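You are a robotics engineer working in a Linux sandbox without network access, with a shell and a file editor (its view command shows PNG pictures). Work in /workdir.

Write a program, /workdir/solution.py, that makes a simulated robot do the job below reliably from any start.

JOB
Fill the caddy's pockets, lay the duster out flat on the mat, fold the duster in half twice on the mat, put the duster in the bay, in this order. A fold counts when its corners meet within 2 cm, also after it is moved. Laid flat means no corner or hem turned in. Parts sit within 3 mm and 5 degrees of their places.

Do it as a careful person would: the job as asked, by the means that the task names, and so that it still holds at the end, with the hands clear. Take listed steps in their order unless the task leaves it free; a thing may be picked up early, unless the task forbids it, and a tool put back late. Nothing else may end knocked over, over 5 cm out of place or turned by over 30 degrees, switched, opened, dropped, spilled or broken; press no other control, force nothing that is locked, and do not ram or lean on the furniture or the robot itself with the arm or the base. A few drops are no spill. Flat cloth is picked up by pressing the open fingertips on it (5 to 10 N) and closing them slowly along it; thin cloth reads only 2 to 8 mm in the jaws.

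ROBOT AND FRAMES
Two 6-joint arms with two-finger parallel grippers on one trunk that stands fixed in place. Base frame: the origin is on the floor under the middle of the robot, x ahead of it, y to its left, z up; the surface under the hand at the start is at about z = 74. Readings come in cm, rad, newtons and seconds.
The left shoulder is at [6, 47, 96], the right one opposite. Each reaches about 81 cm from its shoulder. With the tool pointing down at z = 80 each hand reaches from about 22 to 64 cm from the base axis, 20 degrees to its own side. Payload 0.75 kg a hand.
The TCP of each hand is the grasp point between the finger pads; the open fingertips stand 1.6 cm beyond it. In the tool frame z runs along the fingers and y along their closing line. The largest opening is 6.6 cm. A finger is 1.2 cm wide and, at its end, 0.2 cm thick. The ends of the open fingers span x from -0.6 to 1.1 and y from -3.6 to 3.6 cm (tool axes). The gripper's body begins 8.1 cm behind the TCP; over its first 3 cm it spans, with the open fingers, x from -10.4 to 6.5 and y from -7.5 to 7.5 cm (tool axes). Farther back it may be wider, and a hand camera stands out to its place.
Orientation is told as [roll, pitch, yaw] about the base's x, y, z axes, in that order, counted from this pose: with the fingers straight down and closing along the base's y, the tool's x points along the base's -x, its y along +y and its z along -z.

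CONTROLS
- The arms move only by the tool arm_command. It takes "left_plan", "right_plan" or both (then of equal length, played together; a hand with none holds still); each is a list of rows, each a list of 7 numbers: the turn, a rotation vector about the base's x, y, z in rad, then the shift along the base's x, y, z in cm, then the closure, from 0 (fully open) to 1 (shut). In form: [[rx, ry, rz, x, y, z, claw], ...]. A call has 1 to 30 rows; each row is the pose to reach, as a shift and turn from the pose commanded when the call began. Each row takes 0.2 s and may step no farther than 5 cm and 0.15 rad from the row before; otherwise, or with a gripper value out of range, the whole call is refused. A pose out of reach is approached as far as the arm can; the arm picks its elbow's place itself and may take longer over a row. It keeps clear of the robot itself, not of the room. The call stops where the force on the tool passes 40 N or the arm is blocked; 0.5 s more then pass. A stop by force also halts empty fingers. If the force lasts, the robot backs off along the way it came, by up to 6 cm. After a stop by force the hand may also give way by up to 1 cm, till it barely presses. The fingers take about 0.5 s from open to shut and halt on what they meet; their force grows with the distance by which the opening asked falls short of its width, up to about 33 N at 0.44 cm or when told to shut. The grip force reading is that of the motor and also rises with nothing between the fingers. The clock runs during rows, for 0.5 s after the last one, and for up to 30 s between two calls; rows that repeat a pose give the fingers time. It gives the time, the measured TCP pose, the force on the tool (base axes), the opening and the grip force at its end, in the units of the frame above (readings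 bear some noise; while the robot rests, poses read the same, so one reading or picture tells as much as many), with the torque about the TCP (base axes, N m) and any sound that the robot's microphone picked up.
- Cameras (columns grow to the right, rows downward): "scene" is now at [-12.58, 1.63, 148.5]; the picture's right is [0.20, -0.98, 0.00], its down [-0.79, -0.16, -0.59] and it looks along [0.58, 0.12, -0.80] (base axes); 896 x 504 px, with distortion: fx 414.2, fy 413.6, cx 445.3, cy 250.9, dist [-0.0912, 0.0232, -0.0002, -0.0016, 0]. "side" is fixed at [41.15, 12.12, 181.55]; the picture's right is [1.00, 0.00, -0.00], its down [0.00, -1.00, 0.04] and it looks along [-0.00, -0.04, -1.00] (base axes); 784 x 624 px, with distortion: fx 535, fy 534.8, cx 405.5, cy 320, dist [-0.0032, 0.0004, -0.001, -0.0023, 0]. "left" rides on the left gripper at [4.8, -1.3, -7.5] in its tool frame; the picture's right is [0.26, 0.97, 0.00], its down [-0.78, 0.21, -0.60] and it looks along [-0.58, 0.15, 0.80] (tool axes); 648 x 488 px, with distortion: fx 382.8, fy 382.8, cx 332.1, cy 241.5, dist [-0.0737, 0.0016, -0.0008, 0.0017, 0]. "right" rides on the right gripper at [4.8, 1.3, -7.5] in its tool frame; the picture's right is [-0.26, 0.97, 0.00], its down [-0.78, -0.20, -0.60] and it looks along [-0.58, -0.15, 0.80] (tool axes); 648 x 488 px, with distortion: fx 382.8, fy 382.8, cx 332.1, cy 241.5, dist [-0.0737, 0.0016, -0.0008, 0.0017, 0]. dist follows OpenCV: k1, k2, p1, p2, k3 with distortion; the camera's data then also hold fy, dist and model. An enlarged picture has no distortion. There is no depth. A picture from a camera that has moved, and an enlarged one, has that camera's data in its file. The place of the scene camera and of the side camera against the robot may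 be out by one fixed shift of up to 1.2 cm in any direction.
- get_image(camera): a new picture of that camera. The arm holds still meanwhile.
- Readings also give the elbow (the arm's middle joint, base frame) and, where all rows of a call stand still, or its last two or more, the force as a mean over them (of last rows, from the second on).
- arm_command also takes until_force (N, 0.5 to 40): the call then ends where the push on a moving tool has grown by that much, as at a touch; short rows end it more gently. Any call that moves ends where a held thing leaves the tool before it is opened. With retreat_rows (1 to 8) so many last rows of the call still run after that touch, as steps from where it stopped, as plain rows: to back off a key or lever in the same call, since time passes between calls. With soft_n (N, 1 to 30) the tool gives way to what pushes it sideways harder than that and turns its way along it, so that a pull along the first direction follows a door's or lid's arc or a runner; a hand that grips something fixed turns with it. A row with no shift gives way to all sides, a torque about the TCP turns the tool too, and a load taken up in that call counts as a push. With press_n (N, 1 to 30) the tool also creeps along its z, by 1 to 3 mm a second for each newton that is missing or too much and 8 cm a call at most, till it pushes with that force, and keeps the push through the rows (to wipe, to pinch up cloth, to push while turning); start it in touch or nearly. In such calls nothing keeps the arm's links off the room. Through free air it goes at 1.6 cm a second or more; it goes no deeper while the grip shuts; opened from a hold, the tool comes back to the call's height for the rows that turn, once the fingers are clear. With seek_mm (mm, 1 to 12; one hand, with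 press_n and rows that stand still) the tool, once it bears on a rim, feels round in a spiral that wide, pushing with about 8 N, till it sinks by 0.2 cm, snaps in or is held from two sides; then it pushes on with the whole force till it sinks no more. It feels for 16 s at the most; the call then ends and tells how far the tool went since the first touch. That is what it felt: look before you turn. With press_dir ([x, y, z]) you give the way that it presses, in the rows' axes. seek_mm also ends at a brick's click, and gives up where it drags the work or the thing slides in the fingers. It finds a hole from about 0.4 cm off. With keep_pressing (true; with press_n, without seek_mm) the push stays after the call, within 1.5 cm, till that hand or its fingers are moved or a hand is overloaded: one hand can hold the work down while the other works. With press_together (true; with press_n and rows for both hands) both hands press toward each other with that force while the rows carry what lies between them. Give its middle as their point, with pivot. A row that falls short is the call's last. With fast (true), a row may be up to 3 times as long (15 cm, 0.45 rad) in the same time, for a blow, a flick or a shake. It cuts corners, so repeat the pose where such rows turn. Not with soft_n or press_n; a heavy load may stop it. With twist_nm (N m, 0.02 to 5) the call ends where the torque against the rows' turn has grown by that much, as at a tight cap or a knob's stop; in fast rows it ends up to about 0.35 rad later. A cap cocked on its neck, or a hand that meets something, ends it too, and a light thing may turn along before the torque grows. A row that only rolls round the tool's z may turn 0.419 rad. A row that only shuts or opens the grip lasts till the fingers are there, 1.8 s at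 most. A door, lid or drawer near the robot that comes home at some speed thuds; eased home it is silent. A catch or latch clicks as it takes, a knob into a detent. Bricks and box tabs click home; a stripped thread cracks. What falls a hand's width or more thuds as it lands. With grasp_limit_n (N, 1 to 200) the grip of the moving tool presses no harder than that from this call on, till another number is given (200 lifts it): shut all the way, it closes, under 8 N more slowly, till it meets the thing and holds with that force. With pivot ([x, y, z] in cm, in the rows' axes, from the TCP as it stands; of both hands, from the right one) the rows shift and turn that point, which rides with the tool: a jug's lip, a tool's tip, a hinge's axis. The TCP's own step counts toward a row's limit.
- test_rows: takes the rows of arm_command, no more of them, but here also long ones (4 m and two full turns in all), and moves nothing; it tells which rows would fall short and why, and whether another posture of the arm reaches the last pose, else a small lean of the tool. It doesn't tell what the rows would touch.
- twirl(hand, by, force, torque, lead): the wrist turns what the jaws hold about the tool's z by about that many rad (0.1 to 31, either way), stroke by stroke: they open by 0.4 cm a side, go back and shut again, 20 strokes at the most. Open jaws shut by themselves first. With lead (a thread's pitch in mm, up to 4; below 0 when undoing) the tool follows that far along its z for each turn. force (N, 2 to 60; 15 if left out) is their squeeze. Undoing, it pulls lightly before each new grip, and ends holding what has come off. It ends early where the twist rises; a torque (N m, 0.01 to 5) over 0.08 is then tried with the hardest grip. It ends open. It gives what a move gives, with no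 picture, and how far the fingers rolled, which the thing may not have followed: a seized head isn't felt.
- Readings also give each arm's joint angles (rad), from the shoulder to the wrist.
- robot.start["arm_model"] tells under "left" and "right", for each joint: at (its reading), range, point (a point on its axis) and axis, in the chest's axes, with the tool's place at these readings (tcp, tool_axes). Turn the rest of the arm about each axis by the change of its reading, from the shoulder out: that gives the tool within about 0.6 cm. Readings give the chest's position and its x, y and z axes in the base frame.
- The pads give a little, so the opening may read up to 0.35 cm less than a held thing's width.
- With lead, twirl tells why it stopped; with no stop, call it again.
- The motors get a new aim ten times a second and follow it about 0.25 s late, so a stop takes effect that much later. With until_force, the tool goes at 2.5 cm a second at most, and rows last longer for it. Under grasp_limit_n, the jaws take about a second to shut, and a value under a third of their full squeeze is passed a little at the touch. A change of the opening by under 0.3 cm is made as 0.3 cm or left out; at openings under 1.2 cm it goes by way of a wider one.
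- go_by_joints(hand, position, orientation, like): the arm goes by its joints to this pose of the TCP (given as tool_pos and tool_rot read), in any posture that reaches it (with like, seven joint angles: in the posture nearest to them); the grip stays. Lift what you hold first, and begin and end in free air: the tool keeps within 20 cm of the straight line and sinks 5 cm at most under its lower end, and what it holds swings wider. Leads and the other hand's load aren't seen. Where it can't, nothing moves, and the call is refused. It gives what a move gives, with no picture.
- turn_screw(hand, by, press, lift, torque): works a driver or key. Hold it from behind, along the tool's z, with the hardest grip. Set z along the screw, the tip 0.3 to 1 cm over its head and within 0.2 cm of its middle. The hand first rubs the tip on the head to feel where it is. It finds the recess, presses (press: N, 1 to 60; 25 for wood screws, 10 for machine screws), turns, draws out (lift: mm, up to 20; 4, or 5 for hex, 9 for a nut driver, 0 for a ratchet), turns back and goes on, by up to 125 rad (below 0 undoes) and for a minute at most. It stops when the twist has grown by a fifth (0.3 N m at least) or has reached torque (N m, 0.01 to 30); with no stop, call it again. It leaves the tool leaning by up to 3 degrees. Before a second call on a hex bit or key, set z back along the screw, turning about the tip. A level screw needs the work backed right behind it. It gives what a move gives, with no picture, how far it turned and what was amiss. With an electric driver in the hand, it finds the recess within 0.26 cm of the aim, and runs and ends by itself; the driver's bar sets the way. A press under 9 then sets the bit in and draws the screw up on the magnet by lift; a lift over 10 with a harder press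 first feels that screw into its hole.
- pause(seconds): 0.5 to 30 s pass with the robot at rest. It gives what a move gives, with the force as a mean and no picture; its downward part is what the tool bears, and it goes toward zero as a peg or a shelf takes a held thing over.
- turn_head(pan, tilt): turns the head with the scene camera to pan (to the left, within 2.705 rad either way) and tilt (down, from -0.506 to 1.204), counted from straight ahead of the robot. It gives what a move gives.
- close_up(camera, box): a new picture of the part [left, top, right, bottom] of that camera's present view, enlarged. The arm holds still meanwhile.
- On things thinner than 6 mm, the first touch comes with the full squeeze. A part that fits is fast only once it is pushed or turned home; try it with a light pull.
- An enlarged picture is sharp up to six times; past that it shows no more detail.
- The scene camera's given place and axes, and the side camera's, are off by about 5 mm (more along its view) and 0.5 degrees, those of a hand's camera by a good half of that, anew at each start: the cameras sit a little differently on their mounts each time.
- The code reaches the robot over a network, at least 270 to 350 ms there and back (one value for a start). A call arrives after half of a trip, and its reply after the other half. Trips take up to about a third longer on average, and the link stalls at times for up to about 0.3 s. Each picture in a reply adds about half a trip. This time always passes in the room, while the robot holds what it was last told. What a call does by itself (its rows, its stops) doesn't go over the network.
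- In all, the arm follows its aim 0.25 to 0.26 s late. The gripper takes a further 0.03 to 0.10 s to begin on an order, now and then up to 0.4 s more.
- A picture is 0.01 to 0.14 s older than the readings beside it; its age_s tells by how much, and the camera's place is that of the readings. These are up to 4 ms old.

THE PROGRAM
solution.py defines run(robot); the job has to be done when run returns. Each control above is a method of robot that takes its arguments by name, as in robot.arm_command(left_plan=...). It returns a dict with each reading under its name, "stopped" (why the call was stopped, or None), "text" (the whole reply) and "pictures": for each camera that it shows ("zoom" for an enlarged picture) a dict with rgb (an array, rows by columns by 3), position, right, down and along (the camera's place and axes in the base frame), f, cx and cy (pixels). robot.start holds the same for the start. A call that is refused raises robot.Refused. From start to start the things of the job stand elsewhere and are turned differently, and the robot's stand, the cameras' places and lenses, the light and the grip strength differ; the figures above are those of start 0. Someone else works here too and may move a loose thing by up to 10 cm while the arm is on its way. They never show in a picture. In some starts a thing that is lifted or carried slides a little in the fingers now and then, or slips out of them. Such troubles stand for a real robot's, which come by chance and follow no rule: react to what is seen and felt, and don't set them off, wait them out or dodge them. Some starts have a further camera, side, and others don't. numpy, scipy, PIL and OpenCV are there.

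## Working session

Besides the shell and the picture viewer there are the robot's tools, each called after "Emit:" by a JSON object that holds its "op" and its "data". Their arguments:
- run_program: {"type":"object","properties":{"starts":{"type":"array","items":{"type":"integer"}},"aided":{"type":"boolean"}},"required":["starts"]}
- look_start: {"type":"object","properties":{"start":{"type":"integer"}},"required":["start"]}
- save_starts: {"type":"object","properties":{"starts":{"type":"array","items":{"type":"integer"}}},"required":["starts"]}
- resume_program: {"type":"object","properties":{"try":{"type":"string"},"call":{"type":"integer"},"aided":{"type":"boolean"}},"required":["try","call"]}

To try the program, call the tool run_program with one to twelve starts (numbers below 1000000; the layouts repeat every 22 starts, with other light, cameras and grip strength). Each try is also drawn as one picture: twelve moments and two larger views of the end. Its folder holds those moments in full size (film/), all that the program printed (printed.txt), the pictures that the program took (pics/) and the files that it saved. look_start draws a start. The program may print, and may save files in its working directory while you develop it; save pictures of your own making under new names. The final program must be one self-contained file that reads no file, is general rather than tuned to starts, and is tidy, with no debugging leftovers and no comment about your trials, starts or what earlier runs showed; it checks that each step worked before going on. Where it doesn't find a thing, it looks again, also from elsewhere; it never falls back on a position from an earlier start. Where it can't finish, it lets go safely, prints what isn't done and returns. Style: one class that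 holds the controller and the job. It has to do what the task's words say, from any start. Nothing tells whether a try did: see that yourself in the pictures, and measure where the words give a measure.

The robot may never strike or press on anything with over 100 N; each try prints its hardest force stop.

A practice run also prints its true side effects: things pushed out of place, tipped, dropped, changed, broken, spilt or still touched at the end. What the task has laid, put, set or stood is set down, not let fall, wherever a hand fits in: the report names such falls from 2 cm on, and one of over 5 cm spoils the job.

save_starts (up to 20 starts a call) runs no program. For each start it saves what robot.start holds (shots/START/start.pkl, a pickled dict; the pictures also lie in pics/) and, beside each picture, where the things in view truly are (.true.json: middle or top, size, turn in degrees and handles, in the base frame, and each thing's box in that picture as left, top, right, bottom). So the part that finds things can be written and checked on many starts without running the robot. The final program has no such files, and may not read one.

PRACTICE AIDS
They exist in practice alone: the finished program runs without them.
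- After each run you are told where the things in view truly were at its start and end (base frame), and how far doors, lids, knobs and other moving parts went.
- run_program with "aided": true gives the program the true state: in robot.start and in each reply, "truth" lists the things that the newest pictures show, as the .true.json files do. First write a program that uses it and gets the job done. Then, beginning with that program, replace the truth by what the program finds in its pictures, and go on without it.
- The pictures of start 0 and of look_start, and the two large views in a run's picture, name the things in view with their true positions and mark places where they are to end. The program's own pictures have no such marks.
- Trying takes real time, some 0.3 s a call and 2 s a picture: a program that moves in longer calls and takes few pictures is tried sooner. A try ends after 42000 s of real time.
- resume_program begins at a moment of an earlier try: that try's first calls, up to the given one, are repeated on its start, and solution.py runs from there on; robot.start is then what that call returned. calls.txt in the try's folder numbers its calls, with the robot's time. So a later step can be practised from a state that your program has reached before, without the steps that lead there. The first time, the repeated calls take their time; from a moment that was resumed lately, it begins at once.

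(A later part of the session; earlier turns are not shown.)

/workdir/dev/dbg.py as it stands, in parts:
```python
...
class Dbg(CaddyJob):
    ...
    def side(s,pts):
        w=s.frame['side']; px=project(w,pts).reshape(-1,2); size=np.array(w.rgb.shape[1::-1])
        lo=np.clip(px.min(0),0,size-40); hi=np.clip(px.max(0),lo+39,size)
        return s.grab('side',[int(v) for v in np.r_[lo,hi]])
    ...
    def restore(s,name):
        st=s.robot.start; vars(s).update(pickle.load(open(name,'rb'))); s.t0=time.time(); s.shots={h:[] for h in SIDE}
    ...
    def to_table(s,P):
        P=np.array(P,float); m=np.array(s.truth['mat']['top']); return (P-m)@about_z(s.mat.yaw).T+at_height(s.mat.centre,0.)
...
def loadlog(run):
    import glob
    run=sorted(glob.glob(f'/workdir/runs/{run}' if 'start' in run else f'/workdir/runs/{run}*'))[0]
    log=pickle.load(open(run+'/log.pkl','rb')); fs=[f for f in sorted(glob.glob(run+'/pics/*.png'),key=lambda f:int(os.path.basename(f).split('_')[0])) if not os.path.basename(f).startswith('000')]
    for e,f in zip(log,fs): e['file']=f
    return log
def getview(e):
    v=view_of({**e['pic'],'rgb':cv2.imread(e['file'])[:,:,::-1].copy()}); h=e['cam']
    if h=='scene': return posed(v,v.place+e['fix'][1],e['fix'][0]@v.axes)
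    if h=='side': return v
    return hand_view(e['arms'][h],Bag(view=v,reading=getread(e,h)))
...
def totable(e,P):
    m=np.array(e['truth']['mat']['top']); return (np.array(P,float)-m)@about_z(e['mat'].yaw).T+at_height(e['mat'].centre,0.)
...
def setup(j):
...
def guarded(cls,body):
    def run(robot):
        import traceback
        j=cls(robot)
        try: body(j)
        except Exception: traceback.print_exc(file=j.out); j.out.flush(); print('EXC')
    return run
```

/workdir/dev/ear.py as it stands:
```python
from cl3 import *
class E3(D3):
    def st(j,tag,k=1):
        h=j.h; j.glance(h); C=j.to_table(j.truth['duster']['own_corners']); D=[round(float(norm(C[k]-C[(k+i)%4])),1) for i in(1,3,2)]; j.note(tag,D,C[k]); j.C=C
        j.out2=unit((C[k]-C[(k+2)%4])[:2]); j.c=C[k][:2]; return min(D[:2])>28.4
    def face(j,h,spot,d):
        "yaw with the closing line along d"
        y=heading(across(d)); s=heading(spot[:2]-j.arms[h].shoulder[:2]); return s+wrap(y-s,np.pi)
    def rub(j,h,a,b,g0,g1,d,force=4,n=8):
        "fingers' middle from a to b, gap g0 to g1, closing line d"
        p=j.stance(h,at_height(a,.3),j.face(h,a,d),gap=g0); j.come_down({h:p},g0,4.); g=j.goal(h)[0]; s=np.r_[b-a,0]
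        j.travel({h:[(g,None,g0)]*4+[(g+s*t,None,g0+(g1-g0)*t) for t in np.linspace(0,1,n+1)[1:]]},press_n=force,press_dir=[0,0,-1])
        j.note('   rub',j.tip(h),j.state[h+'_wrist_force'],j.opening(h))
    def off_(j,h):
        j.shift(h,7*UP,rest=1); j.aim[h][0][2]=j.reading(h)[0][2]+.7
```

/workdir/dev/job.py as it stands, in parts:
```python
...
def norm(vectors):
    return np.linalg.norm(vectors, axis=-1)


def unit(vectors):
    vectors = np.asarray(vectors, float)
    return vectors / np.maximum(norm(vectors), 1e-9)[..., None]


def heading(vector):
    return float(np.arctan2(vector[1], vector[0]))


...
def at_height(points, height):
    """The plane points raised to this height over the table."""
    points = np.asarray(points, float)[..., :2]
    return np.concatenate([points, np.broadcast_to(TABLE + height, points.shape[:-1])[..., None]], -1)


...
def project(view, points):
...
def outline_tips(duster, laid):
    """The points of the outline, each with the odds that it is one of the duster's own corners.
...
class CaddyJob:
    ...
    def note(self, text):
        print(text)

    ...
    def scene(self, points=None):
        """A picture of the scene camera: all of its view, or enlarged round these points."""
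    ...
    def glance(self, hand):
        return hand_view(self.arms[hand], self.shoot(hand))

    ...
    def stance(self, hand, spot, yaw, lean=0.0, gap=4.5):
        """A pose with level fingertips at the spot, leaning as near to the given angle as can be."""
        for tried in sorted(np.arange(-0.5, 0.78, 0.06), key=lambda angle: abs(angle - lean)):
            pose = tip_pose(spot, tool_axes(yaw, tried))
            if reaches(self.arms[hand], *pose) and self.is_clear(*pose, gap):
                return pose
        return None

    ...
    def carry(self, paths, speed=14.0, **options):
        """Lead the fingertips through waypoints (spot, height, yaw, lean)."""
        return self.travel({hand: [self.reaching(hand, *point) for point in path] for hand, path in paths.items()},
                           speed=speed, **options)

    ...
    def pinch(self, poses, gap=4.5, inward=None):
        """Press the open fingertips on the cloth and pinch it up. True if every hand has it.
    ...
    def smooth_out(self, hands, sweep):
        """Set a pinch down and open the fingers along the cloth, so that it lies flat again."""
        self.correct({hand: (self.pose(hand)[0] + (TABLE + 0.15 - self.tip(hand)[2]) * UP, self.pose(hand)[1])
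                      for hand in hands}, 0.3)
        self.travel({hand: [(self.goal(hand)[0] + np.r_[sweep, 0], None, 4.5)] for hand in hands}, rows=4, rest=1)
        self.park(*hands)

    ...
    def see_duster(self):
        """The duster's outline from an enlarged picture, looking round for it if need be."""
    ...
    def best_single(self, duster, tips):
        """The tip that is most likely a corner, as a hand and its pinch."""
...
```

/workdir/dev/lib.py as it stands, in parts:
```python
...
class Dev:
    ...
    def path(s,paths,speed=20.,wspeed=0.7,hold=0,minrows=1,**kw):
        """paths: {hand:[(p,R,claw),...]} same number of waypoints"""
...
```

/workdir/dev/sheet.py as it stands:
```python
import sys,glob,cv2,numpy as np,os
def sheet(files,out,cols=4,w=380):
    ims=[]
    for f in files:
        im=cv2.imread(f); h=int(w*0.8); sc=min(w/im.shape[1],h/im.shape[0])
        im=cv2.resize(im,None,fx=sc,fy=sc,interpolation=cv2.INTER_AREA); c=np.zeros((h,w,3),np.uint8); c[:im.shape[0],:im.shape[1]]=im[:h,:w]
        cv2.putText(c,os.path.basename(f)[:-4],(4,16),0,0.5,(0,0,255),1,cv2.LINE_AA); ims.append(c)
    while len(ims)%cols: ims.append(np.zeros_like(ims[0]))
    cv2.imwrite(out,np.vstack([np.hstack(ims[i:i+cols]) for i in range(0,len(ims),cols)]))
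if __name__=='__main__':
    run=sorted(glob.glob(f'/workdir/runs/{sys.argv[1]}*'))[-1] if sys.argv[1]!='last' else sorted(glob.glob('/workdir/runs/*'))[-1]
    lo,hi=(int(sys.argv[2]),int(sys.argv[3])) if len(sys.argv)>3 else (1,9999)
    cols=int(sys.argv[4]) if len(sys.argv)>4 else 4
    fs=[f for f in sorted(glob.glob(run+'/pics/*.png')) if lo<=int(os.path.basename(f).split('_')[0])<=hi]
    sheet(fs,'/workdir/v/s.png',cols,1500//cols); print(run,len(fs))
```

View /workdir/v/s.png

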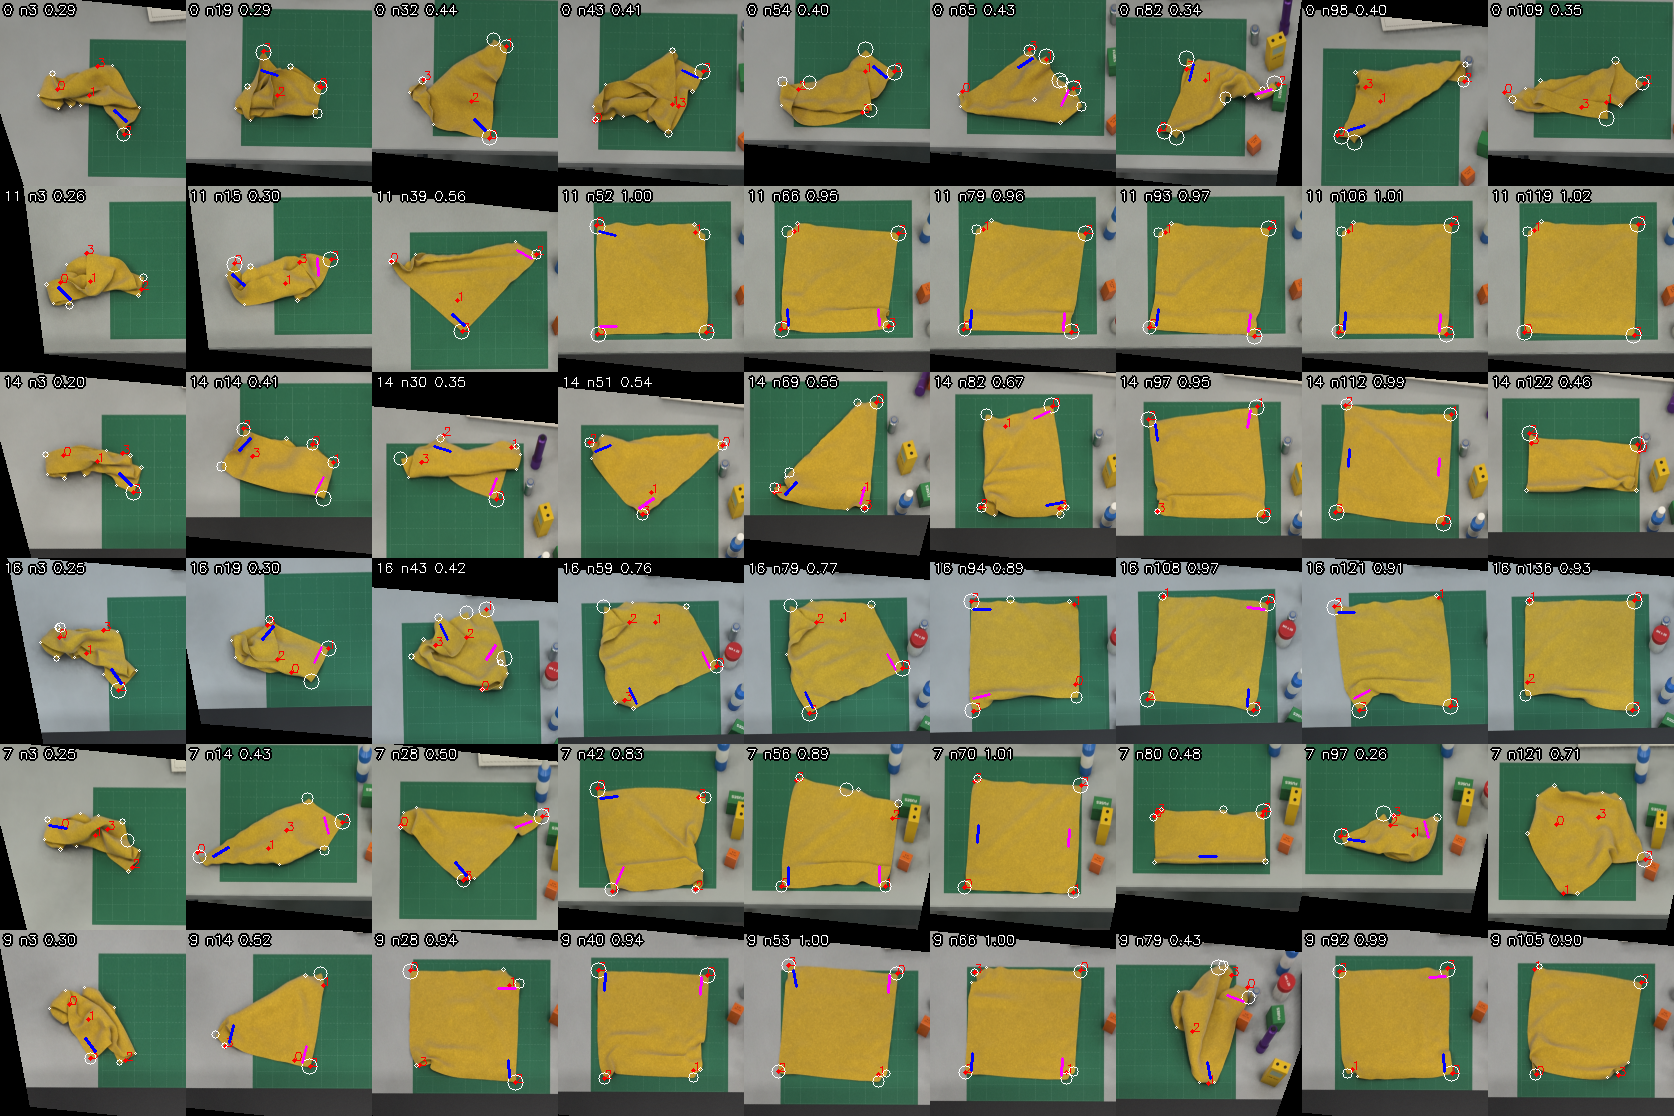

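```bash
cd /workdir; cat > solution.py <<'E'
import sys; sys.path.insert(0,'/workdir/dev')
from ear import *
def body(j):
    j.restore('/workdir/runs/023_start11/s52.pkl'); j.state=j.robot.start; j.plan={}; j.log=[]; h=j.h=R_
    d=j.see_duster(); j.tag='ear'; C=j.dus(); c=C[1][:2]; o=unit((C[1]-C[3])[:2]); a=c-5.5*o; yaw=j.face(h,a,o)
    def st(t):
        j.glance(h); j.side(box(a,12)); C=j.to_table(j.truth['duster']['own_corners']); tp=j.tip(h); j.note(t,'at %.1f'%((a-tp[:2])@o),'tipz %.1f'%(tp[2]-74),'out %.1f'%((C[1]-tp)[:2]@o),'z %.1f'%(C[1][2]-74),'dist %.1f'%norm(C[1]-tp))
    j.pinch({h:j.stance(h,at_height(a,.3),yaw)}); st('pinched')
    for s,z in((1.5,2.),(3,2.),(4.5,2.),(6,2.),(7.5,2.),(9,2.),(9,9.),(-5,9.),(-4,6.),(1,2.)):
        j.carry({h:[(a-s*o,z,yaw)]},speed=8); st('drag')
    j.smooth_out([h],2.*o); j.see_duster(); j.log[-1]['tag']='ear'; j.dus()
run=guarded(E3,body)
E
```

```text
(no output)
```

Emit:
{"op": "resume_program", "data": {"try": "023_start11", "call": 52, "aided": true}}

```text
start 11: the program ran to its end; ended at 180 s after 43 calls; force stops 0; side effects: none; picture: runs/038_start11/film.png
truly, at the start (base frame, cm): lens cleaner bottle middle [52.9, -33.0, 78.8], turned -82.0 degrees; pocket line tester middle [62.5, -37.3, 77.4], turned 138.0 degrees; pocket torch middle [45.5, -42.7, 77.8], turned -114.0 degrees; fuse case middle [38.9, -41.5, 75.8], turned -76.0 degrees; spare lock relay middle [36.7, -32.0, 75.9], turned -160.0 degrees; spare push switch middle [51.2, -42.2, 75.8], turned -40.0 degrees; small screw pot middle [28.0, -35.2, 76.0], turned -100.0 degrees; duster middle [40.7, 12.4, 75.7], its own corners [[41.3, 20.7, 74.1], [41.4, 12.7, 74.1], [39.2, -1.1, 74.1], [45.5, 12.8,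 78.3]], 23% lying open; mat top [44.6, -11.0, 74.0], turned -90.0 degrees; bay top [50.6, -57.5, 74.4], turned -90.0 degrees; service caddy middle [43.8, -57.5, 75.2], turned -90.0 degrees
truly, at the end (base frame, cm): lens cleaner bottle middle [53.0, -33.0, 78.8], turned -74.0 degrees; pocket line tester middle [62.5, -37.3, 77.4], turned 138.0 degrees; pocket torch middle [45.5, -42.7, 77.8], turned -114.0 degrees; fuse case middle [38.9, -41.5, 75.8], turned -76.0 degrees; spare lock relay middle [36.7, -32.0, 75.9], turned -160.0 degrees; spare push switch middle [51.2, -42.2, 75.8], turned -40.0 degrees; small screw pot middle [28.0, -35.2, 76.0], turned -100.0 degrees; duster middle [49.3, -14.7, 74.5], its own corners [[65.6, -3.0, 74.1], [54.8, -18.4, 74.5], [36.3, -30.3, 74.4], [36.4, -1.2, 74.1]], 74% lying open; mat top [44.6, -11.0, 74.0], turned -90.0 degrees; bay top [50.6, -57.5, 74.4], turned -90.0 degrees; service caddy middle [43.8, -57.5, 75.2], turned -90.0 degrees
```

```bash
cd /workdir; cut -c1-200 runs/038*/log.txt; cat dev/last.py
```

```text
[53|p1|t128|r2] LOOK 1.00 at [-2.46  2.99] [29.36 29.44] 1 [0.56 0.15 0.27 2.58] 1.64 true 0.97 top 1.4 [26.6, 27.4, 29.1, 29.4, 41.4, 38.0]
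[53|p1|t128|r2] duster  [[56.7, 6.5, 74.1], [54.6, -20.0, 74.1], [27.3, -22.6, 74.6], [27.3, 6.5, 74.1]] open 0.97 top 75.4
[56|p1|t136|r22]   at r e=[-0.08 -0.17 -0.24] lean=-1 F=2.6
[58|p1|t148|r102]   up r [ 51.33 -16.41  74.86] o=0.19 g=33.4
[60|p3|t148|r111] pinched at -0.1 tipz 0.9 out 3.4 z 0.1 dist 3.7
[63|p5|t150|r127] drag at 1.4 tipz 1.5 out 3.4 z 0.1 dist 3.8
[66|p7|t152|r145] drag at 3.0 tipz 1.5 out 3.3 z 0.1 dist 3.8
[69|p9|t154|r164] drag at 4.5 tipz 1.5 out 3.2 z 0.1 dist 3.7
[72|p11|t155|r183] drag at 5.9 tipz 1.6 out 3.2 z 0.1 dist 3.8
[75|p13|t157|r201] drag at 7.5 tipz 1.6 out 3.1 z 0.1 dist 3.7
[78|p15|t159|r217] drag at 8.9 tipz 1.5 out 3.0 z 0.1 dist 3.7
[81|p17|t162|r242] drag at 9.0 tipz 8.1 out 1.8 z 5.5 dist 3.6
[84|p19|t165|r274] drag at -4.9 tipz 9.7 out 2.2 z 7.0 dist 4.0
[87|p21|t167|r293] drag at -4.1 tipz 7.2 out 1.9 z 4.3 dist 3.9
[90|p23|t170|r316] drag at 0.9 tipz 3.1 out 2.0 z 0.9 dist 3.4
[90|p23|t170|r316]   down r [ 50.78 -15.56  77.1 ] o=0.19
[95|p24|t180|r364] LOOK 0.75 at [ 5.29 -4.  ] [26.99 27.62] 0 [ 2.47  0.22  1.58 14.63] 7.98 true 0.74 top 4.3 [18.8, 22.0, 29.1, 29.3, 40.0, 25.2]
[95|p24|t180|r364] duster  [[65.6, -3.0, 74.1], [54.8, -18.4, 74.5], [36.3, -30.3, 74.4], [36.4, -1.2, 74.1]] open 0.74 top 78.3
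import sys,glob,os; sys.path.insert(0,'/workdir/dev')
from sheet import sheet
import subprocess
run=sorted(glob.glob('/workdir/runs/*'))[-1]; n=int(sys.argv[1]); cols=int(sys.argv[2]) if len(sys.argv)>2 else 4
print(subprocess.getoutput(f'date; cut -c1-330 {run}/log.txt'))
fs=sorted(glob.glob(run+'/pics/*.png'),key=lambda f:int(os.path.basename(f).split('_')[0]))[-n:]
sheet(fs,'/workdir/v/s.png',cols,1560//cols)
```

```bash
cd /workdir; python3 dev/last.py 23 6 >/dev/null
```

```text
(no output)
```

View /workdir/v/s.png

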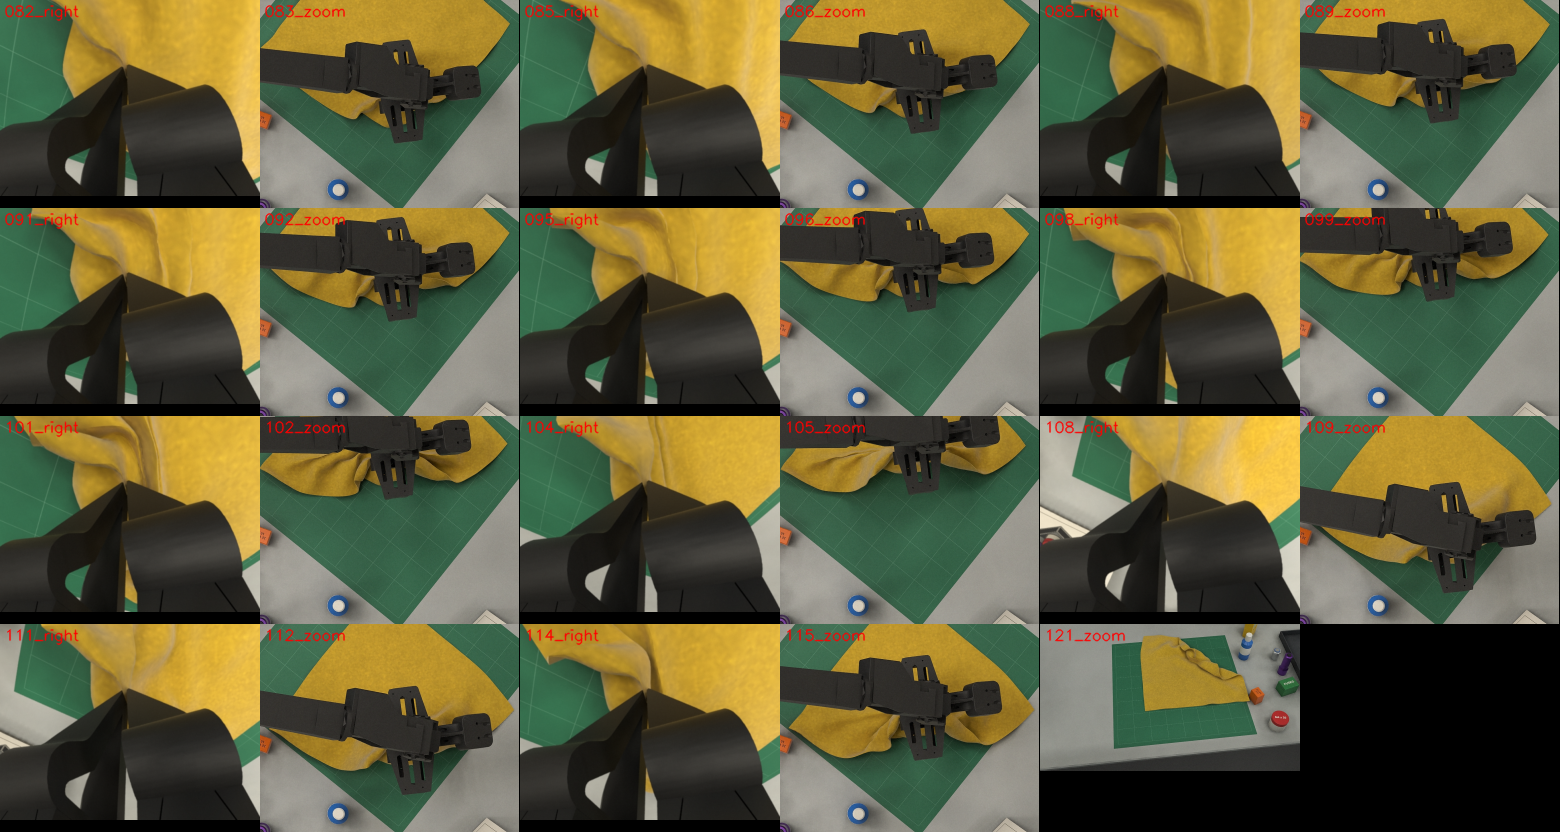

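```bash
cd /workdir; cat > solution.py <<'E'
import sys; sys.path.insert(0,'/workdir/dev')
from ear import *
def body(j):
    setup(j); d=j.see_duster(); h,g=j.best_single(d,outline_tips(d,None)); j.dus()
    if not j.pinch({h:g.pose},inward=d.centre): return
    c=np.array([42,8.]); yaw=heading(c-j.arms[h].shoulder[:2])
    j.carry({h:[(j.tip(h),15.,g.yaw),((j.tip(h)[:2]+c)/2,42.,yaw),(c,46.,yaw)]},speed=16,rest=5); j.scene()
    for dy in (0,1.3,-1.3):
        j.carry({h:[(c,46.,yaw+dy)]},rest=5); j.scene(); C=j.to_table(j.truth['duster']['own_corners'])
        j.note([round(float(norm(C[i]-C[k])),1) for i,k in((0,1),(1,2),(2,3),(3,0),(0,2),(1,3))],C[:,2]-74)
        for k in (1,3):
            j.tag=f'c{k}'; j.scene(C[k]+np.array([[0,5,5],[0,-5,-5.]]))
run=guarded(E3,body)
E
```

```text
(no output)
```

Emit:
{"op": "run_program", "data": {"starts": [0,1,3,5,7,9,10,11,13,14,16,19], "aided": true}}

```text
start 0: the program ran to its end; ended at 56 s after 27 calls; force stops 0; side effects: sk cloth is still touched; picture: runs/039_start0/film.png
truly, at the start (base frame, cm): lens cleaner bottle middle [36.2, -11.3, 78.8], turned 108.0 degrees; pocket line tester middle [55.9, -7.0, 77.4], turned 114.0 degrees; pocket torch middle [64.8, -9.5, 77.8], turned 106.0 degrees; fuse case middle [49.5, -1.9, 75.8], turned -173.0 degrees; spare lock relay middle [32.9, -1.9, 75.9], turned -49.0 degrees; spare push switch middle [61.8, -1.7, 75.8], turned -48.0 degrees; small screw pot middle [48.3, -7.9, 76.0], turned -175.0 degrees; duster middle [52.2, 37.5, 75.8], its own corners [[54.3, 45.8, 74.1], [52.8, 37.3, 74.1], [42.3, 27.7, 74.1], [60.6, 35.2, 74.1]], 27% lying open; mat top [49.6, 19.0, 74.0], turned -90.0 degrees; bay top [55.6, -27.5, 74.4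], turned -90.0 degrees; service caddy middle [48.8, -27.5, 75.2], turned -90.0 degrees
truly, at the end (base frame, cm): lens cleaner bottle middle [36.2, -11.3, 78.8], turned 108.0 degrees; pocket line tester middle [55.9, -7.0, 77.4], turned 114.0 degrees; pocket torch middle [64.8, -9.5, 77.8], turned 106.0 degrees; fuse case middle [49.5, -1.9, 75.8], turned -173.0 degrees; spare lock relay middle [32.9, -1.9, 75.9], turned -49.0 degrees; spare push switch middle [61.8, -1.7, 75.8], turned -48.0 degrees; small screw pot middle [48.3, -7.9, 76.0], turned -175.0 degrees; duster middle [40.6, 6.2, 112.0], its own corners [[42.8, 11.4, 95.9], [38.4, 1.2, 102.0], [44.2, 12.5, 116.2], [37.2, 1.5, 108.8]], 12% lying open; mat top [49.6, 19.0, 74.0], turned -90.0 degrees; bay top [55.6, -27.5, 74.4], turned -90.0 degrees; service caddy middle [48.8, -27.5, 75.2], turned -90.0 degrees

start 1: the program ran to its end; ended at 43 s after 24 calls; force stops 0; side effects: sk cloth is still touched; picture: runs/039_start1/film.png
truly, at the start (base frame, cm): lens cleaner bottle middle [65.9, -10.8, 78.8], turned -152.0 degrees; pocket line tester middle [49.2, -17.9, 77.4], turned 159.0 degrees; pocket torch middle [50.5, -6.4, 77.8], turned -133.0 degrees; fuse case middle [41.7, -13.3, 75.8], turned 16.0 degrees; spare lock relay middle [34.7, -16.5, 75.9], turned -102.0 degrees; spare push switch middle [56.0, -7.5, 75.8], turned 24.0 degrees; small screw pot middle [43.7, -5.9, 76.0], turned -73.0 degrees; duster middle [46.2, 41.7, 75.7], its own corners [[47.1, 49.8, 74.1], [47.5, 42.3, 74.1], [40.0, 30.0, 74.1], [52.2, 40.5, 75.5]], 24% lying open; mat top [49.6, 14.0, 74.0], turned -90.0 degrees; bay top [55.6, -32.5, 74.4], turned -90.0 degrees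; service caddy middle [48.8, -32.5, 75.2], turned -90.0 degrees
truly, at the end (base frame, cm): lens cleaner bottle middle [65.9, -10.8, 78.8], turned -152.0 degrees; pocket line tester middle [49.2, -17.9, 77.4], turned 159.0 degrees; pocket torch middle [50.5, -6.4, 77.8], turned -133.0 degrees; fuse case middle [41.7, -13.3, 75.8], turned 16.0 degrees; spare lock relay middle [34.7, -16.5, 75.9], turned -102.0 degrees; spare push switch middle [56.0, -7.5, 75.8], turned 24.0 degrees; small screw pot middle [43.7, -5.9, 76.0], turned -73.0 degrees; duster middle [42.9, 11.3, 104.2], its own corners [[41.8, 3.6, 115.6], [43.2, 9.4, 91.9], [44.4, 14.9, 86.5], [46.5, 7.9, 103.9]], 11% lying open; mat top [49.6, 14.0, 74.0], turned -90.0 degrees; bay top [55.6, -32.5, 74.4], turned -90.0 degrees; service caddy middle [48.8, -32.5, 75.2], turned -90.0 degrees

start 3: the program ran to its end; ended at 58 s after 27 calls; force stops 0; side effects: sk cloth is still touched; picture: runs/039_start3/film.png
truly, at the start (base frame, cm): lens cleaner bottle middle [57.7, -6.5, 78.8], turned 148.0 degrees; pocket line tester middle [34.4, -17.9, 77.4], turned 72.0 degrees; pocket torch middle [58.2, -14.6, 77.8], turned 102.0 degrees; fuse case middle [32.9, -11.2, 75.8], turned -15.0 degrees; spare lock relay middle [40.9, -9.8, 75.9], turned -101.0 degrees; spare push switch middle [65.4, -13.9, 75.8], turned -63.0 degrees; small screw pot middle [45.6, -17.2, 76.0], turned 21.0 degrees; duster middle [52.7, 37.3, 76.1], its own corners [[55.0, 45.1, 74.1], [53.0, 38.5, 74.1], [44.2, 28.7, 74.1], [57.8, 33.1, 76.4]], 24% lying open; mat top [49.6, 14.0, 74.0], turned -90.0 degrees; bay top [55.6, -32.5, 74.4], turned -90.0 degrees
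truly, at the end (base frame, cm): lens cleaner bottle middle [57.7, -6.5, 78.8], turned 148.0 degrees; pocket line tester middle [34.4, -17.9, 77.4], turned 72.0 degrees; pocket torch middle [58.2, -14.6, 77.8], turned 102.0 degrees; fuse case middle [32.9, -11.2, 75.8], turned -15.0 degrees; spare lock relay middle [40.9, -9.8, 75.9], turned -101.0 degrees; spare push switch middle [65.4, -13.9, 75.8], turned -63.0 degrees; small screw pot middle [45.6, -17.2, 76.0], turned 21.0 degrees; duster middle [42.8, 7.2, 108.5], its own corners [[42.0, 3.1, 92.8], [40.9, 12.5, 94.8], [41.7, 11.4, 121.7], [38.6, 7.7, 108.0]], 12% lying open; mat top [49.6, 14.0, 74.0], turned -90.0 degrees; bay top [55.6, -32.5, 74.4], turned -90.0 degrees; service caddy middle [48.8, -32.5, 75.2], turned -90.0 degrees

start 5: the program ran to its end; ended at 71 s after 33 calls; force stops 0; side effects: sk cloth is still touched; picture: runs/039_start5/film.png
truly, at the start (base frame, cm): lens cleaner bottle middle [40.8, -6.6, 78.8], turned 50.0 degrees; pocket line tester middle [60.6, -12.1, 77.4], turned -82.0 degrees; pocket torch middle [66.1, -11.8, 77.8], turned 157.0 degrees; fuse case middle [33.2, -13.5, 75.8], turned 170.0 degrees; spare lock relay middle [58.1, -18.4, 75.9], turned 130.0 degrees; spare push switch middle [59.2, -5.6, 75.8], turned -170.0 degrees; small screw pot middle [47.3, -16.8, 76.1], turned -74.0 degrees; duster middle [53.5, 36.7, 76.1], its own corners [[56.6, 45.7, 74.1], [56.4, 36.4, 74.1], [46.2, 26.1, 74.1], [56.8, 31.8, 75.4]], 22% lying open; mat top [49.6, 14.0, 74.0], turned -90.0 degrees; bay top [55.6, -32.5, 74.4], turned -90.0 degrees
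truly, at the end (base frame, cm): lens cleaner bottle middle [40.8, -6.6, 78.8], turned 50.0 degrees; pocket line tester middle [60.6, -12.1, 77.4], turned -82.0 degrees; pocket torch middle [66.1, -11.8, 77.8], turned 157.0 degrees; fuse case middle [33.2, -13.5, 75.8], turned 170.0 degrees; spare lock relay middle [58.1, -18.4, 75.9], turned 130.0 degrees; spare push switch middle [59.2, -5.6, 75.8], turned -170.0 degrees; small screw pot middle [47.3, -16.8, 76.1], turned -74.0 degrees; duster middle [42.2, 9.5, 109.0], its own corners [[44.6, 6.8, 103.2], [44.1, 5.9, 114.1], [41.4, 2.2, 100.2], [38.8, 14.6, 92.3]], 16% lying open; mat top [49.6, 14.0, 74.0], turned -90.0 degrees; bay top [55.6, -32.5, 74.4], turned -90.0 degrees; service caddy middle [48.8, -32.5, 75.2], turned -90.0 degrees

start 7: the program ran to its end; ended at 52 s after 27 calls; force stops 0; side effects: sk cloth is still touched; picture: runs/039_start7/film.png
truly, at the start (base frame, cm): lens cleaner bottle middle [59.5, -10.6, 78.8], turned -138.0 degrees; pocket line tester middle [46.4, -14.8, 77.4], turned -9.0 degrees; pocket torch middle [38.8, -22.0, 77.8], turned -135.0 degrees; fuse case middle [52.8, -12.8, 75.8], turned 86.0 degrees; spare lock relay middle [37.9, -13.3, 75.9], turned 66.0 degrees; spare push switch middle [64.7, -23.0, 75.8], turned -119.0 degrees; small screw pot middle [51.3, -21.6, 76.1], turned -89.0 degrees; duster middle [53.2, 27.9, 76.1], its own corners [[57.1, 35.8, 74.1], [55.0, 26.6, 74.1], [46.3, 16.5, 74.1], [56.5, 23.4, 74.1]], 22% lying open; mat top [49.6, 9.0, 74.0], turned -90.0 degrees; bay top [55.6, -37.5, 74.4], turned -90.0 degrees
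truly, at the end (base frame, cm): lens cleaner bottle middle [59.5, -10.6, 78.8], turned -138.0 degrees; pocket line tester middle [46.4, -14.8, 77.4], turned -9.0 degrees; pocket torch middle [38.8, -22.0, 77.8], turned -135.0 degrees; fuse case middle [52.8, -12.8, 75.8], turned 86.0 degrees; spare lock relay middle [37.9, -13.3, 75.9], turned 66.0 degrees; spare push switch middle [64.7, -23.0, 75.8], turned -119.0 degrees; small screw pot middle [51.3, -21.6, 76.1], turned -89.0 degrees; duster middle [41.6, 9.8, 107.6], its own corners [[37.9, 15.5, 100.7], [47.0, 10.8, 90.3], [39.1, 12.5, 99.0], [37.9, 7.8, 115.5]], 17% lying open; mat top [49.6, 9.0, 74.0], turned -90.0 degrees; bay top [55.6, -37.5, 74.4], turned -90.0 degrees; service caddy middle [48.8, -37.5, 75.2], turned -90.0 degrees

start 9: the program ran to its end; ended at 45 s after 23 calls; force stops 0; side effects: sk cloth is still touched; picture: runs/039_start9/film.png
truly, at the start (base frame, cm): lens cleaner bottle middle [56.5, -36.7, 78.8], turned 165.0 degrees; pocket line tester middle [27.2, -33.4, 77.4], turned 69.0 degrees; pocket torch middle [35.5, -31.1, 77.8], turned 45.0 degrees; fuse case middle [42.3, -34.2, 75.8], turned 6.0 degrees; spare lock relay middle [41.6, -25.8, 75.9], turned 62.0 degrees; spare push switch middle [48.1, -28.5, 75.8], turned -164.0 degrees; small screw pot middle [50.2, -36.2, 76.0], turned -158.0 degrees; duster middle [39.4, 13.9, 75.5], its own corners [[44.1, 20.2, 74.1], [40.2, 14.9, 74.1], [29.0, 5.1, 74.1], [29.5, 14.5, 74.1]], 28% lying open; mat top [39.6, -6.0, 74.0], turned -90.0 degrees; bay top [45.6, -52.5, 74.4], turned -90.0 degrees; service caddy middle [38.8, -52.5, 75.2], turned -90.0 degrees; leaflet middle [74.3,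 -35.7, 87.3], turned -87.0 degrees
truly, at the end (base frame, cm): lens cleaner bottle middle [56.5, -36.7, 78.8], turned 165.0 degrees; pocket line tester middle [27.2, -33.4, 77.4], turned 69.0 degrees; pocket torch middle [35.5, -31.1, 77.8], turned 45.0 degrees; fuse case middle [42.3, -34.2, 75.8], turned 6.0 degrees; spare lock relay middle [41.6, -25.8, 75.9], turned 62.0 degrees; spare push switch middle [48.1, -28.5, 75.8], turned -164.0 degrees; small screw pot middle [50.2, -36.2, 76.0], turned -158.0 degrees; duster middle [40.5, 6.2, 104.0], its own corners [[49.6, 7.1, 97.3], [37.9, 2.3, 86.1], [44.4, 8.4, 96.6], [43.7, 8.5, 117.9]], 17% lying open; mat top [39.6, -6.0, 74.0], turned -90.0 degrees; bay top [45.6, -52.5, 74.4], turned -90.0 degrees; service caddy middle [38.8, -52.5, 75.2], turned -90.0 degrees

start 10: the program ran to its end; ended at 45 s after 22 calls; force stops 0; side effects: sk cloth is still touched; picture: runs/039_start10/film.png
truly, at the start (base frame, cm): lens cleaner bottle middle [61.5, -38.7, 78.8], turned 29.0 degrees; pocket line tester middle [45.7, -34.6, 77.4], turned -109.0 degrees; pocket torch middle [37.1, -32.2, 77.8], turned -14.0 degrees; fuse case middle [31.1, -37.2, 75.8], turned 63.0 degrees; spare lock relay middle [45.7, -40.9, 75.9], turned -56.0 degrees; spare push switch middle [55.4, -42.5, 75.8], turned -163.0 degrees; small screw pot middle [39.2, -42.2, 76.0], turned -98.0 degrees; duster middle [38.5, 9.7, 75.9], its own corners [[43.8, 17.6, 74.1], [40.8, 9.6, 74.1], [26.8, 6.2, 74.1], [40.3, 2.4, 75.1]], 24% lying open; mat top [44.6, -11.0, 74.0], turned -90.0 degrees; bay top [50.6, -57.5, 74.4], turned -90.0 degrees; service caddy middle [43.8, -57.5, 75.2], turned -90.0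 degrees
truly, at the end (base frame, cm): lens cleaner bottle middle [61.5, -38.7, 78.8], turned 29.0 degrees; pocket line tester middle [45.7, -34.6, 77.4], turned -109.0 degrees; pocket torch middle [37.1, -32.2, 77.8], turned -14.0 degrees; fuse case middle [31.1, -37.2, 75.8], turned 63.0 degrees; spare lock relay middle [45.7, -40.9, 75.9], turned -56.0 degrees; spare push switch middle [55.4, -42.5, 75.8], turned -163.0 degrees; small screw pot middle [39.2, -42.2, 76.0], turned -98.0 degrees; duster middle [43.2, 6.7, 104.8], its own corners [[51.6, 8.3, 87.5], [39.9, 8.5, 97.2], [43.6, 9.4, 117.8], [39.1, 8.9, 97.7]], 12% lying open; mat top [44.6, -11.0, 74.0], turned -90.0 degrees; bay top [50.6, -57.5, 74.4], turned -90.0 degrees; service caddy middle [43.8, -57.5, 75.2], turned -90.0 degrees

start 11: the program ran to its end; ended at 40 s after 22 calls; force stops 0; side effects: sk cloth is still touched; picture: runs/039_start11/film.png
truly, at the start (base frame, cm): lens cleaner bottle middle [52.9, -33.0, 78.8], turned -82.0 degrees; pocket line tester middle [62.5, -37.3, 77.4], turned 138.0 degrees; pocket torch middle [45.5, -42.7, 77.8], turned -114.0 degrees; fuse case middle [38.9, -41.5, 75.8], turned -76.0 degrees; spare lock relay middle [36.7, -32.0, 75.9], turned -160.0 degrees; spare push switch middle [51.2, -42.2, 75.8], turned -40.0 degrees; small screw pot middle [28.0, -35.2, 76.0], turned -100.0 degrees; duster middle [40.7, 12.4, 75.7], its own corners [[41.3, 20.7, 74.1], [41.4, 12.7, 74.1], [39.2, -1.1, 74.1], [45.5, 12.8, 78.3]], 23% lying open; mat top [44.6, -11.0, 74.0], turned -90.0 degrees; bay top [50.6, -57.5, 74.4], turned -90.0 degrees; service caddy middle [43.8, -57.5, 75.2], turned -90.0 degrees
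truly, at the end (base frame, cm): lens cleaner bottle middle [52.9, -33.0, 78.8], turned -82.0 degrees; pocket line tester middle [62.5, -37.3, 77.4], turned 138.0 degrees; pocket torch middle [45.5, -42.7, 77.8], turned -114.0 degrees; fuse case middle [38.9, -41.5, 75.8], turned -76.0 degrees; spare lock relay middle [36.7, -32.0, 75.9], turned -160.0 degrees; spare push switch middle [51.2, -42.2, 75.8], turned -40.0 degrees; small screw pot middle [28.0, -35.2, 76.0], turned -100.0 degrees; duster middle [39.8, 5.0, 110.5], its own corners [[44.7, 3.8, 118.1], [42.0, 6.6, 101.8], [37.7, 3.4, 93.4], [41.2, -1.0, 108.2]], 11% lying open; mat top [44.6, -11.0, 74.0], turned -90.0 degrees; bay top [50.6, -57.5, 74.4], turned -90.0 degrees; service caddy middle [43.8, -57.5, 75.2], turned -90.0 degrees

start 13: the program ran to its end; ended at 42 s after 23 calls; force stops 0; side effects: sk cloth is still touched; picture: runs/039_start13/film.png
truly, at the start (base frame, cm): lens cleaner bottle middle [37.5, -38.2, 78.8], turned -21.0 degrees; pocket line tester middle [43.2, -41.3, 77.4], turned -94.0 degrees; pocket torch middle [62.9, -43.1, 77.8], turned -32.0 degrees; fuse case middle [31.1, -31.7, 75.8], turned 34.0 degrees; spare lock relay middle [45.8, -33.5, 75.9], turned 110.0 degrees; spare push switch middle [60.8, -34.4, 75.8], turned -40.0 degrees; small screw pot middle [27.8, -39.3, 76.0], turned -7.0 degrees; duster middle [50.4, 15.9, 75.9], its own corners [[53.9, 23.5, 74.1], [53.9, 15.9, 74.1], [42.9, 4.3, 74.1], [55.6, 15.5, 74.6]], 24% lying open; mat top [44.6, -11.0, 74.0], turned -90.0 degrees; bay top [50.6, -57.5, 74.4], turned -90.0 degrees; service caddy middle [43.8, -57.5, 75.2], turned -90.0 degrees
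truly, at the end (base frame, cm): lens cleaner bottle middle [37.5, -38.2, 78.8], turned -21.0 degrees; pocket line tester middle [43.2, -41.3, 77.4], turned -94.0 degrees; pocket torch middle [62.9, -43.1, 77.8], turned -32.0 degrees; fuse case middle [31.1, -31.7, 75.8], turned 34.0 degrees; spare lock relay middle [45.8, -33.5, 75.9], turned 110.0 degrees; spare push switch middle [60.8, -34.4, 75.8], turned -40.0 degrees; small screw pot middle [27.8, -39.3, 76.0], turned -7.0 degrees; duster middle [43.5, 7.8, 105.8], its own corners [[48.9, 6.5, 88.4], [44.3, 4.6, 92.9], [37.4, 13.5, 117.3], [35.9, 8.6, 107.4]], 15% lying open; mat top [44.6, -11.0, 74.0], turned -90.0 degrees; bay top [50.6, -57.5, 74.4], turned -90.0 degrees; service caddy middle [43.8, -57.5, 75.2], turned -90.0 degrees

start 14: the program ran to its end; ended at 42 s after 22 calls; force stops 0; side effects: sk cloth is still touched; picture: runs/039_start14/film.png
truly, at the start (base frame, cm): lens cleaner bottle middle [22.9, -17.9, 78.8], turned 139.0 degrees; pocket line tester middle [35.0, -18.8, 77.4], turned 17.0 degrees; pocket torch middle [52.2, -17.6, 77.8], turned 60.0 degrees; fuse case middle [26.5, -24.2, 75.8], turned 11.0 degrees; spare lock relay middle [56.8, -26.5, 75.9], turned 84.0 degrees; spare push switch middle [44.8, -15.5, 75.8], turned -152.0 degrees; small screw pot middle [35.6, -26.9, 76.1], turned -70.0 degrees; duster middle [43.9, 25.0, 75.7], its own corners [[46.9, 32.7, 74.1], [45.3, 23.6, 74.1], [36.9, 13.8, 74.1], [46.8, 16.6, 75.0]], 20% lying open; mat top [39.6, 4.0, 74.0], turned -90.0 degrees; bay top [45.6, -42.5, 74.4], turned -90.0 degrees; service caddy middle [38.8, -42.5, 75.2], turned -90.0 degrees; leaflet middle [71.9,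 -21.0, 87.3], turned -97.0 degrees
truly, at the end (base frame, cm): lens cleaner bottle middle [22.9, -17.9, 78.8], turned 139.0 degrees; pocket line tester middle [35.0, -18.8, 77.4], turned 17.0 degrees; pocket torch middle [52.2, -17.6, 77.8], turned 60.0 degrees; fuse case middle [26.5, -24.2, 75.8], turned 11.0 degrees; spare lock relay middle [56.8, -26.5, 75.9], turned 84.0 degrees; spare push switch middle [44.8, -15.5, 75.8], turned -152.0 degrees; small screw pot middle [35.6, -26.9, 76.1], turned -70.0 degrees; duster middle [40.0, 7.0, 106.4], its own corners [[37.4, 2.5, 90.6], [39.4, 11.3, 92.3], [42.0, 0.5, 112.9], [40.7, 3.2, 107.5]], 11% lying open; mat top [39.6, 4.0, 74.0], turned -90.0 degrees; bay top [45.6, -42.5, 74.4], turned -90.0 degrees; service caddy middle [38.8, -42.5, 75.2], turned -90.0 degrees

start 16: the program ran to its end; ended at 55 s after 27 calls; force stops 0; side effects: sk cloth is still touched; picture: runs/039_start16/film.png
truly, at the start (base frame, cm): lens cleaner bottle middle [29.9, -28.0, 78.8], turned -121.0 degrees; pocket line tester middle [24.9, -36.0, 77.4], turned 55.0 degrees; pocket torch middle [54.7, -33.1, 77.8], turned -50.0 degrees; fuse case middle [22.1, -28.8, 75.8], turned 62.0 degrees; spare lock relay middle [42.2, -36.0, 75.9], turned -58.0 degrees; spare push switch middle [48.0, -27.8, 75.8], turned 69.0 degrees; small screw pot middle [41.6, -26.9, 76.1], turned -113.0 degrees; duster middle [43.1, 17.9, 75.9], its own corners [[47.3, 25.4, 74.1], [42.8, 18.2, 74.1], [32.7, 9.8, 74.1], [48.9, 13.4, 74.1]], 24% lying open; mat top [39.6, -6.0, 74.0], turned -90.0 degrees; bay top [45.6, -52.5, 74.4], turned -90.0 degrees; service caddy middle [38.8, -52.5, 75.2], turned -90.0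 degrees
truly, at the end (base frame, cm): lens cleaner bottle middle [29.9, -28.0, 78.8], turned -121.0 degrees; pocket line tester middle [24.9, -36.0, 77.4], turned 55.0 degrees; pocket torch middle [54.7, -33.1, 77.8], turned -50.0 degrees; fuse case middle [22.1, -28.8, 75.8], turned 62.0 degrees; spare lock relay middle [42.2, -36.0, 75.9], turned -58.0 degrees; spare push switch middle [48.0, -27.8, 75.8], turned 69.0 degrees; small screw pot middle [41.6, -26.9, 76.1], turned -113.0 degrees; duster middle [41.7, 6.4, 107.4], its own corners [[46.2, 9.0, 93.4], [38.3, 9.4, 93.1], [38.2, 6.4, 107.1], [43.7, 0.4, 108.3]], 13% lying open; mat top [39.6, -6.0, 74.0], turned -90.0 degrees; bay top [45.6, -52.5, 74.4], turned -90.0 degrees; service caddy middle [38.8, -52.5, 75.2], turned -90.0 degrees

start 19: the program ran to its end; ended at 47 s after 22 calls; force stops 0; side effects: sk cloth is still touched; picture: runs/039_start19/film.png
truly, at the start (base frame, cm): lens cleaner bottle middle [48.2, -26.8, 78.8], turned -78.0 degrees; pocket line tester middle [58.1, -34.8, 77.4], turned -50.0 degrees; pocket torch middle [25.1, -37.3, 77.8], turned -61.0 degrees; fuse case middle [26.7, -26.5, 75.8], turned -90.0 degrees; spare lock relay middle [32.0, -32.7, 75.9], turned -41.0 degrees; spare push switch middle [25.8, -32.1, 75.8], turned -52.0 degrees; small screw pot middle [40.0, -33.8, 76.0], turned -48.0 degrees; duster middle [42.5, 11.9, 75.8], its own corners [[41.7, 21.5, 74.1], [45.6, 11.9, 74.1], [39.5, -1.9, 74.1], [49.7, 12.2, 74.1]], 27% lying open; mat top [39.6, -6.0, 74.0], turned -90.0 degrees; bay top [45.6, -52.5, 74.4], turned -90.0 degrees; service caddy middle [38.8, -52.5, 75.2], turned -90.0 degrees; leaflet middle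 [73.1, -24.1, 87.3], turned -88.0 degrees
truly, at the end (base frame, cm): lens cleaner bottle middle [48.2, -26.8, 78.8], turned -78.0 degrees; pocket line tester middle [58.1, -34.8, 77.4], turned -50.0 degrees; pocket torch middle [25.1, -37.3, 77.8], turned -61.0 degrees; fuse case middle [26.7, -26.5, 75.8], turned -90.0 degrees; spare lock relay middle [32.0, -32.7, 75.9], turned -41.0 degrees; spare push switch middle [25.8, -32.1, 75.8], turned -52.0 degrees; small screw pot middle [40.0, -33.8, 76.0], turned -48.0 degrees; duster middle [41.5, 8.3, 114.9], its own corners [[48.7, 8.9, 116.4], [45.1, 5.3, 113.3], [38.7, 3.0, 101.1], [38.8, 3.3, 111.7]], 13% lying open; mat top [39.6, -6.0, 74.0], turned -90.0 degrees; bay top [45.6, -52.5, 74.4], turned -90.0 degrees; service caddy middle [38.8, -52.5, 75.2], turned -90.0 degrees
```

```bash
cd /workdir; for r in runs/039*; do echo $r $(tail -1 $r/log.txt | cut -c1-140); done; cat > dev/t26.py <<'E'
import sys,glob; sys.path.insert(0,'/workdir/dev')
from dbg import *
rows=[]
for run in sorted(glob.glob('/workdir/runs/039*')):
    run=os.path.basename(run); ims=[]
    for e in loadlog(run):
        if e['tag'] in('c1','c3') and e['pic']['f']>600:
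            v=getview(e); C=totable(e,e['truth']['duster']['own_corners']); c=C[int(e['tag'][1])]; p=project(v,c); r=int(norm(project(v,c+[0,4.5,0])-p))
            im=cv2.getRectSubPix(v.rgb[:,:,::-1].copy(),(2*r,2*r),tuple(map(float,p))); im=cv2.resize(im,(140,140),interpolation=cv2.INTER_AREA); cv2.circle(im,(70,70),2,(0,0,255),-1); cv2.putText(im,run[9:]+' '+e['tag'],(3,14),0,.45,(255,255,255),1); ims.append(im)
    ims=ims[::2]+ims[1::2]; rows.append(np.hstack(ims+[np.zeros((140,140,3),np.uint8)]*(6-len(ims))))
cv2.imwrite('/workdir/v/s.png',np.vstack([np.hstack(rows[i:i+2]) for i in range(0,12,2)]))
E
python3 dev/t26.py
```

```text
runs/039_start0 [25|p9|t54|r446] [12.6, 19.1, 15.0, 17.1, 20.5, 6.9] [21.9 28. 42.3 34.8]
runs/039_start1 [22|p11|t41|r247] [24.7, 8.9, 18.0, 14.0, 30.5, 11.5] [41.3 18.2 12.6 29.6]
runs/039_start10 [20|p9|t43|r248] [15.1, 21.1, 20.7, 16.2, 31.4, 1.2] [13.6 23.1 43.9 23.7]
runs/039_start11 [20|p9|t39|r344] [16.7, 10.0, 15.8, 11.6, 25.6, 10.0] [44.1 27.8 19.4 34.2]
runs/039_start13 [21|p9|t40|r218] [6.0, 26.9, 11.0, 22.8, 31.7, 17.4] [14.4 18.8 43.4 33.5]
runs/039_start14 [20|p9|t40|r253] [8.9, 23.1, 5.9, 17.2, 22.5, 17.2] [16.7 18.3 38.8 33.6]
runs/039_start16 [25|p9|t53|r340] [8.2, 14.4, 8.0, 17.1, 16.1, 18.5] [19.4 19.1 33.1 34.2]
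runs/039_start19 [20|p9|t45|r356] [6.0, 13.9, 10.6, 12.4, 19.2, 6.9] [42.4 39.3 27.1 37.7]
runs/039_start3 [25|p9|t56|r381] [9.8, 26.8, 14.5, 16.2, 30.1, 14.2] [18.8 20.9 47.7 34. ]
runs/039_start5 [31|p9|t69|r484] [10.9, 14.6, 15.0, 14.7, 6.4, 24.1] [29.2 40.1 26.2 18.4]
runs/039_start7 [25|p9|t50|r362] [14.5, 11.9, 17.2, 16.6, 3.5, 27.0] [26.7 16.3 25. 41.5]
runs/039_start9 [21|p9|t44|r260] [17.5, 13.7, 21.3, 21.2, 5.5, 32.9] [23.3 12.2 22.5 43.8]
```

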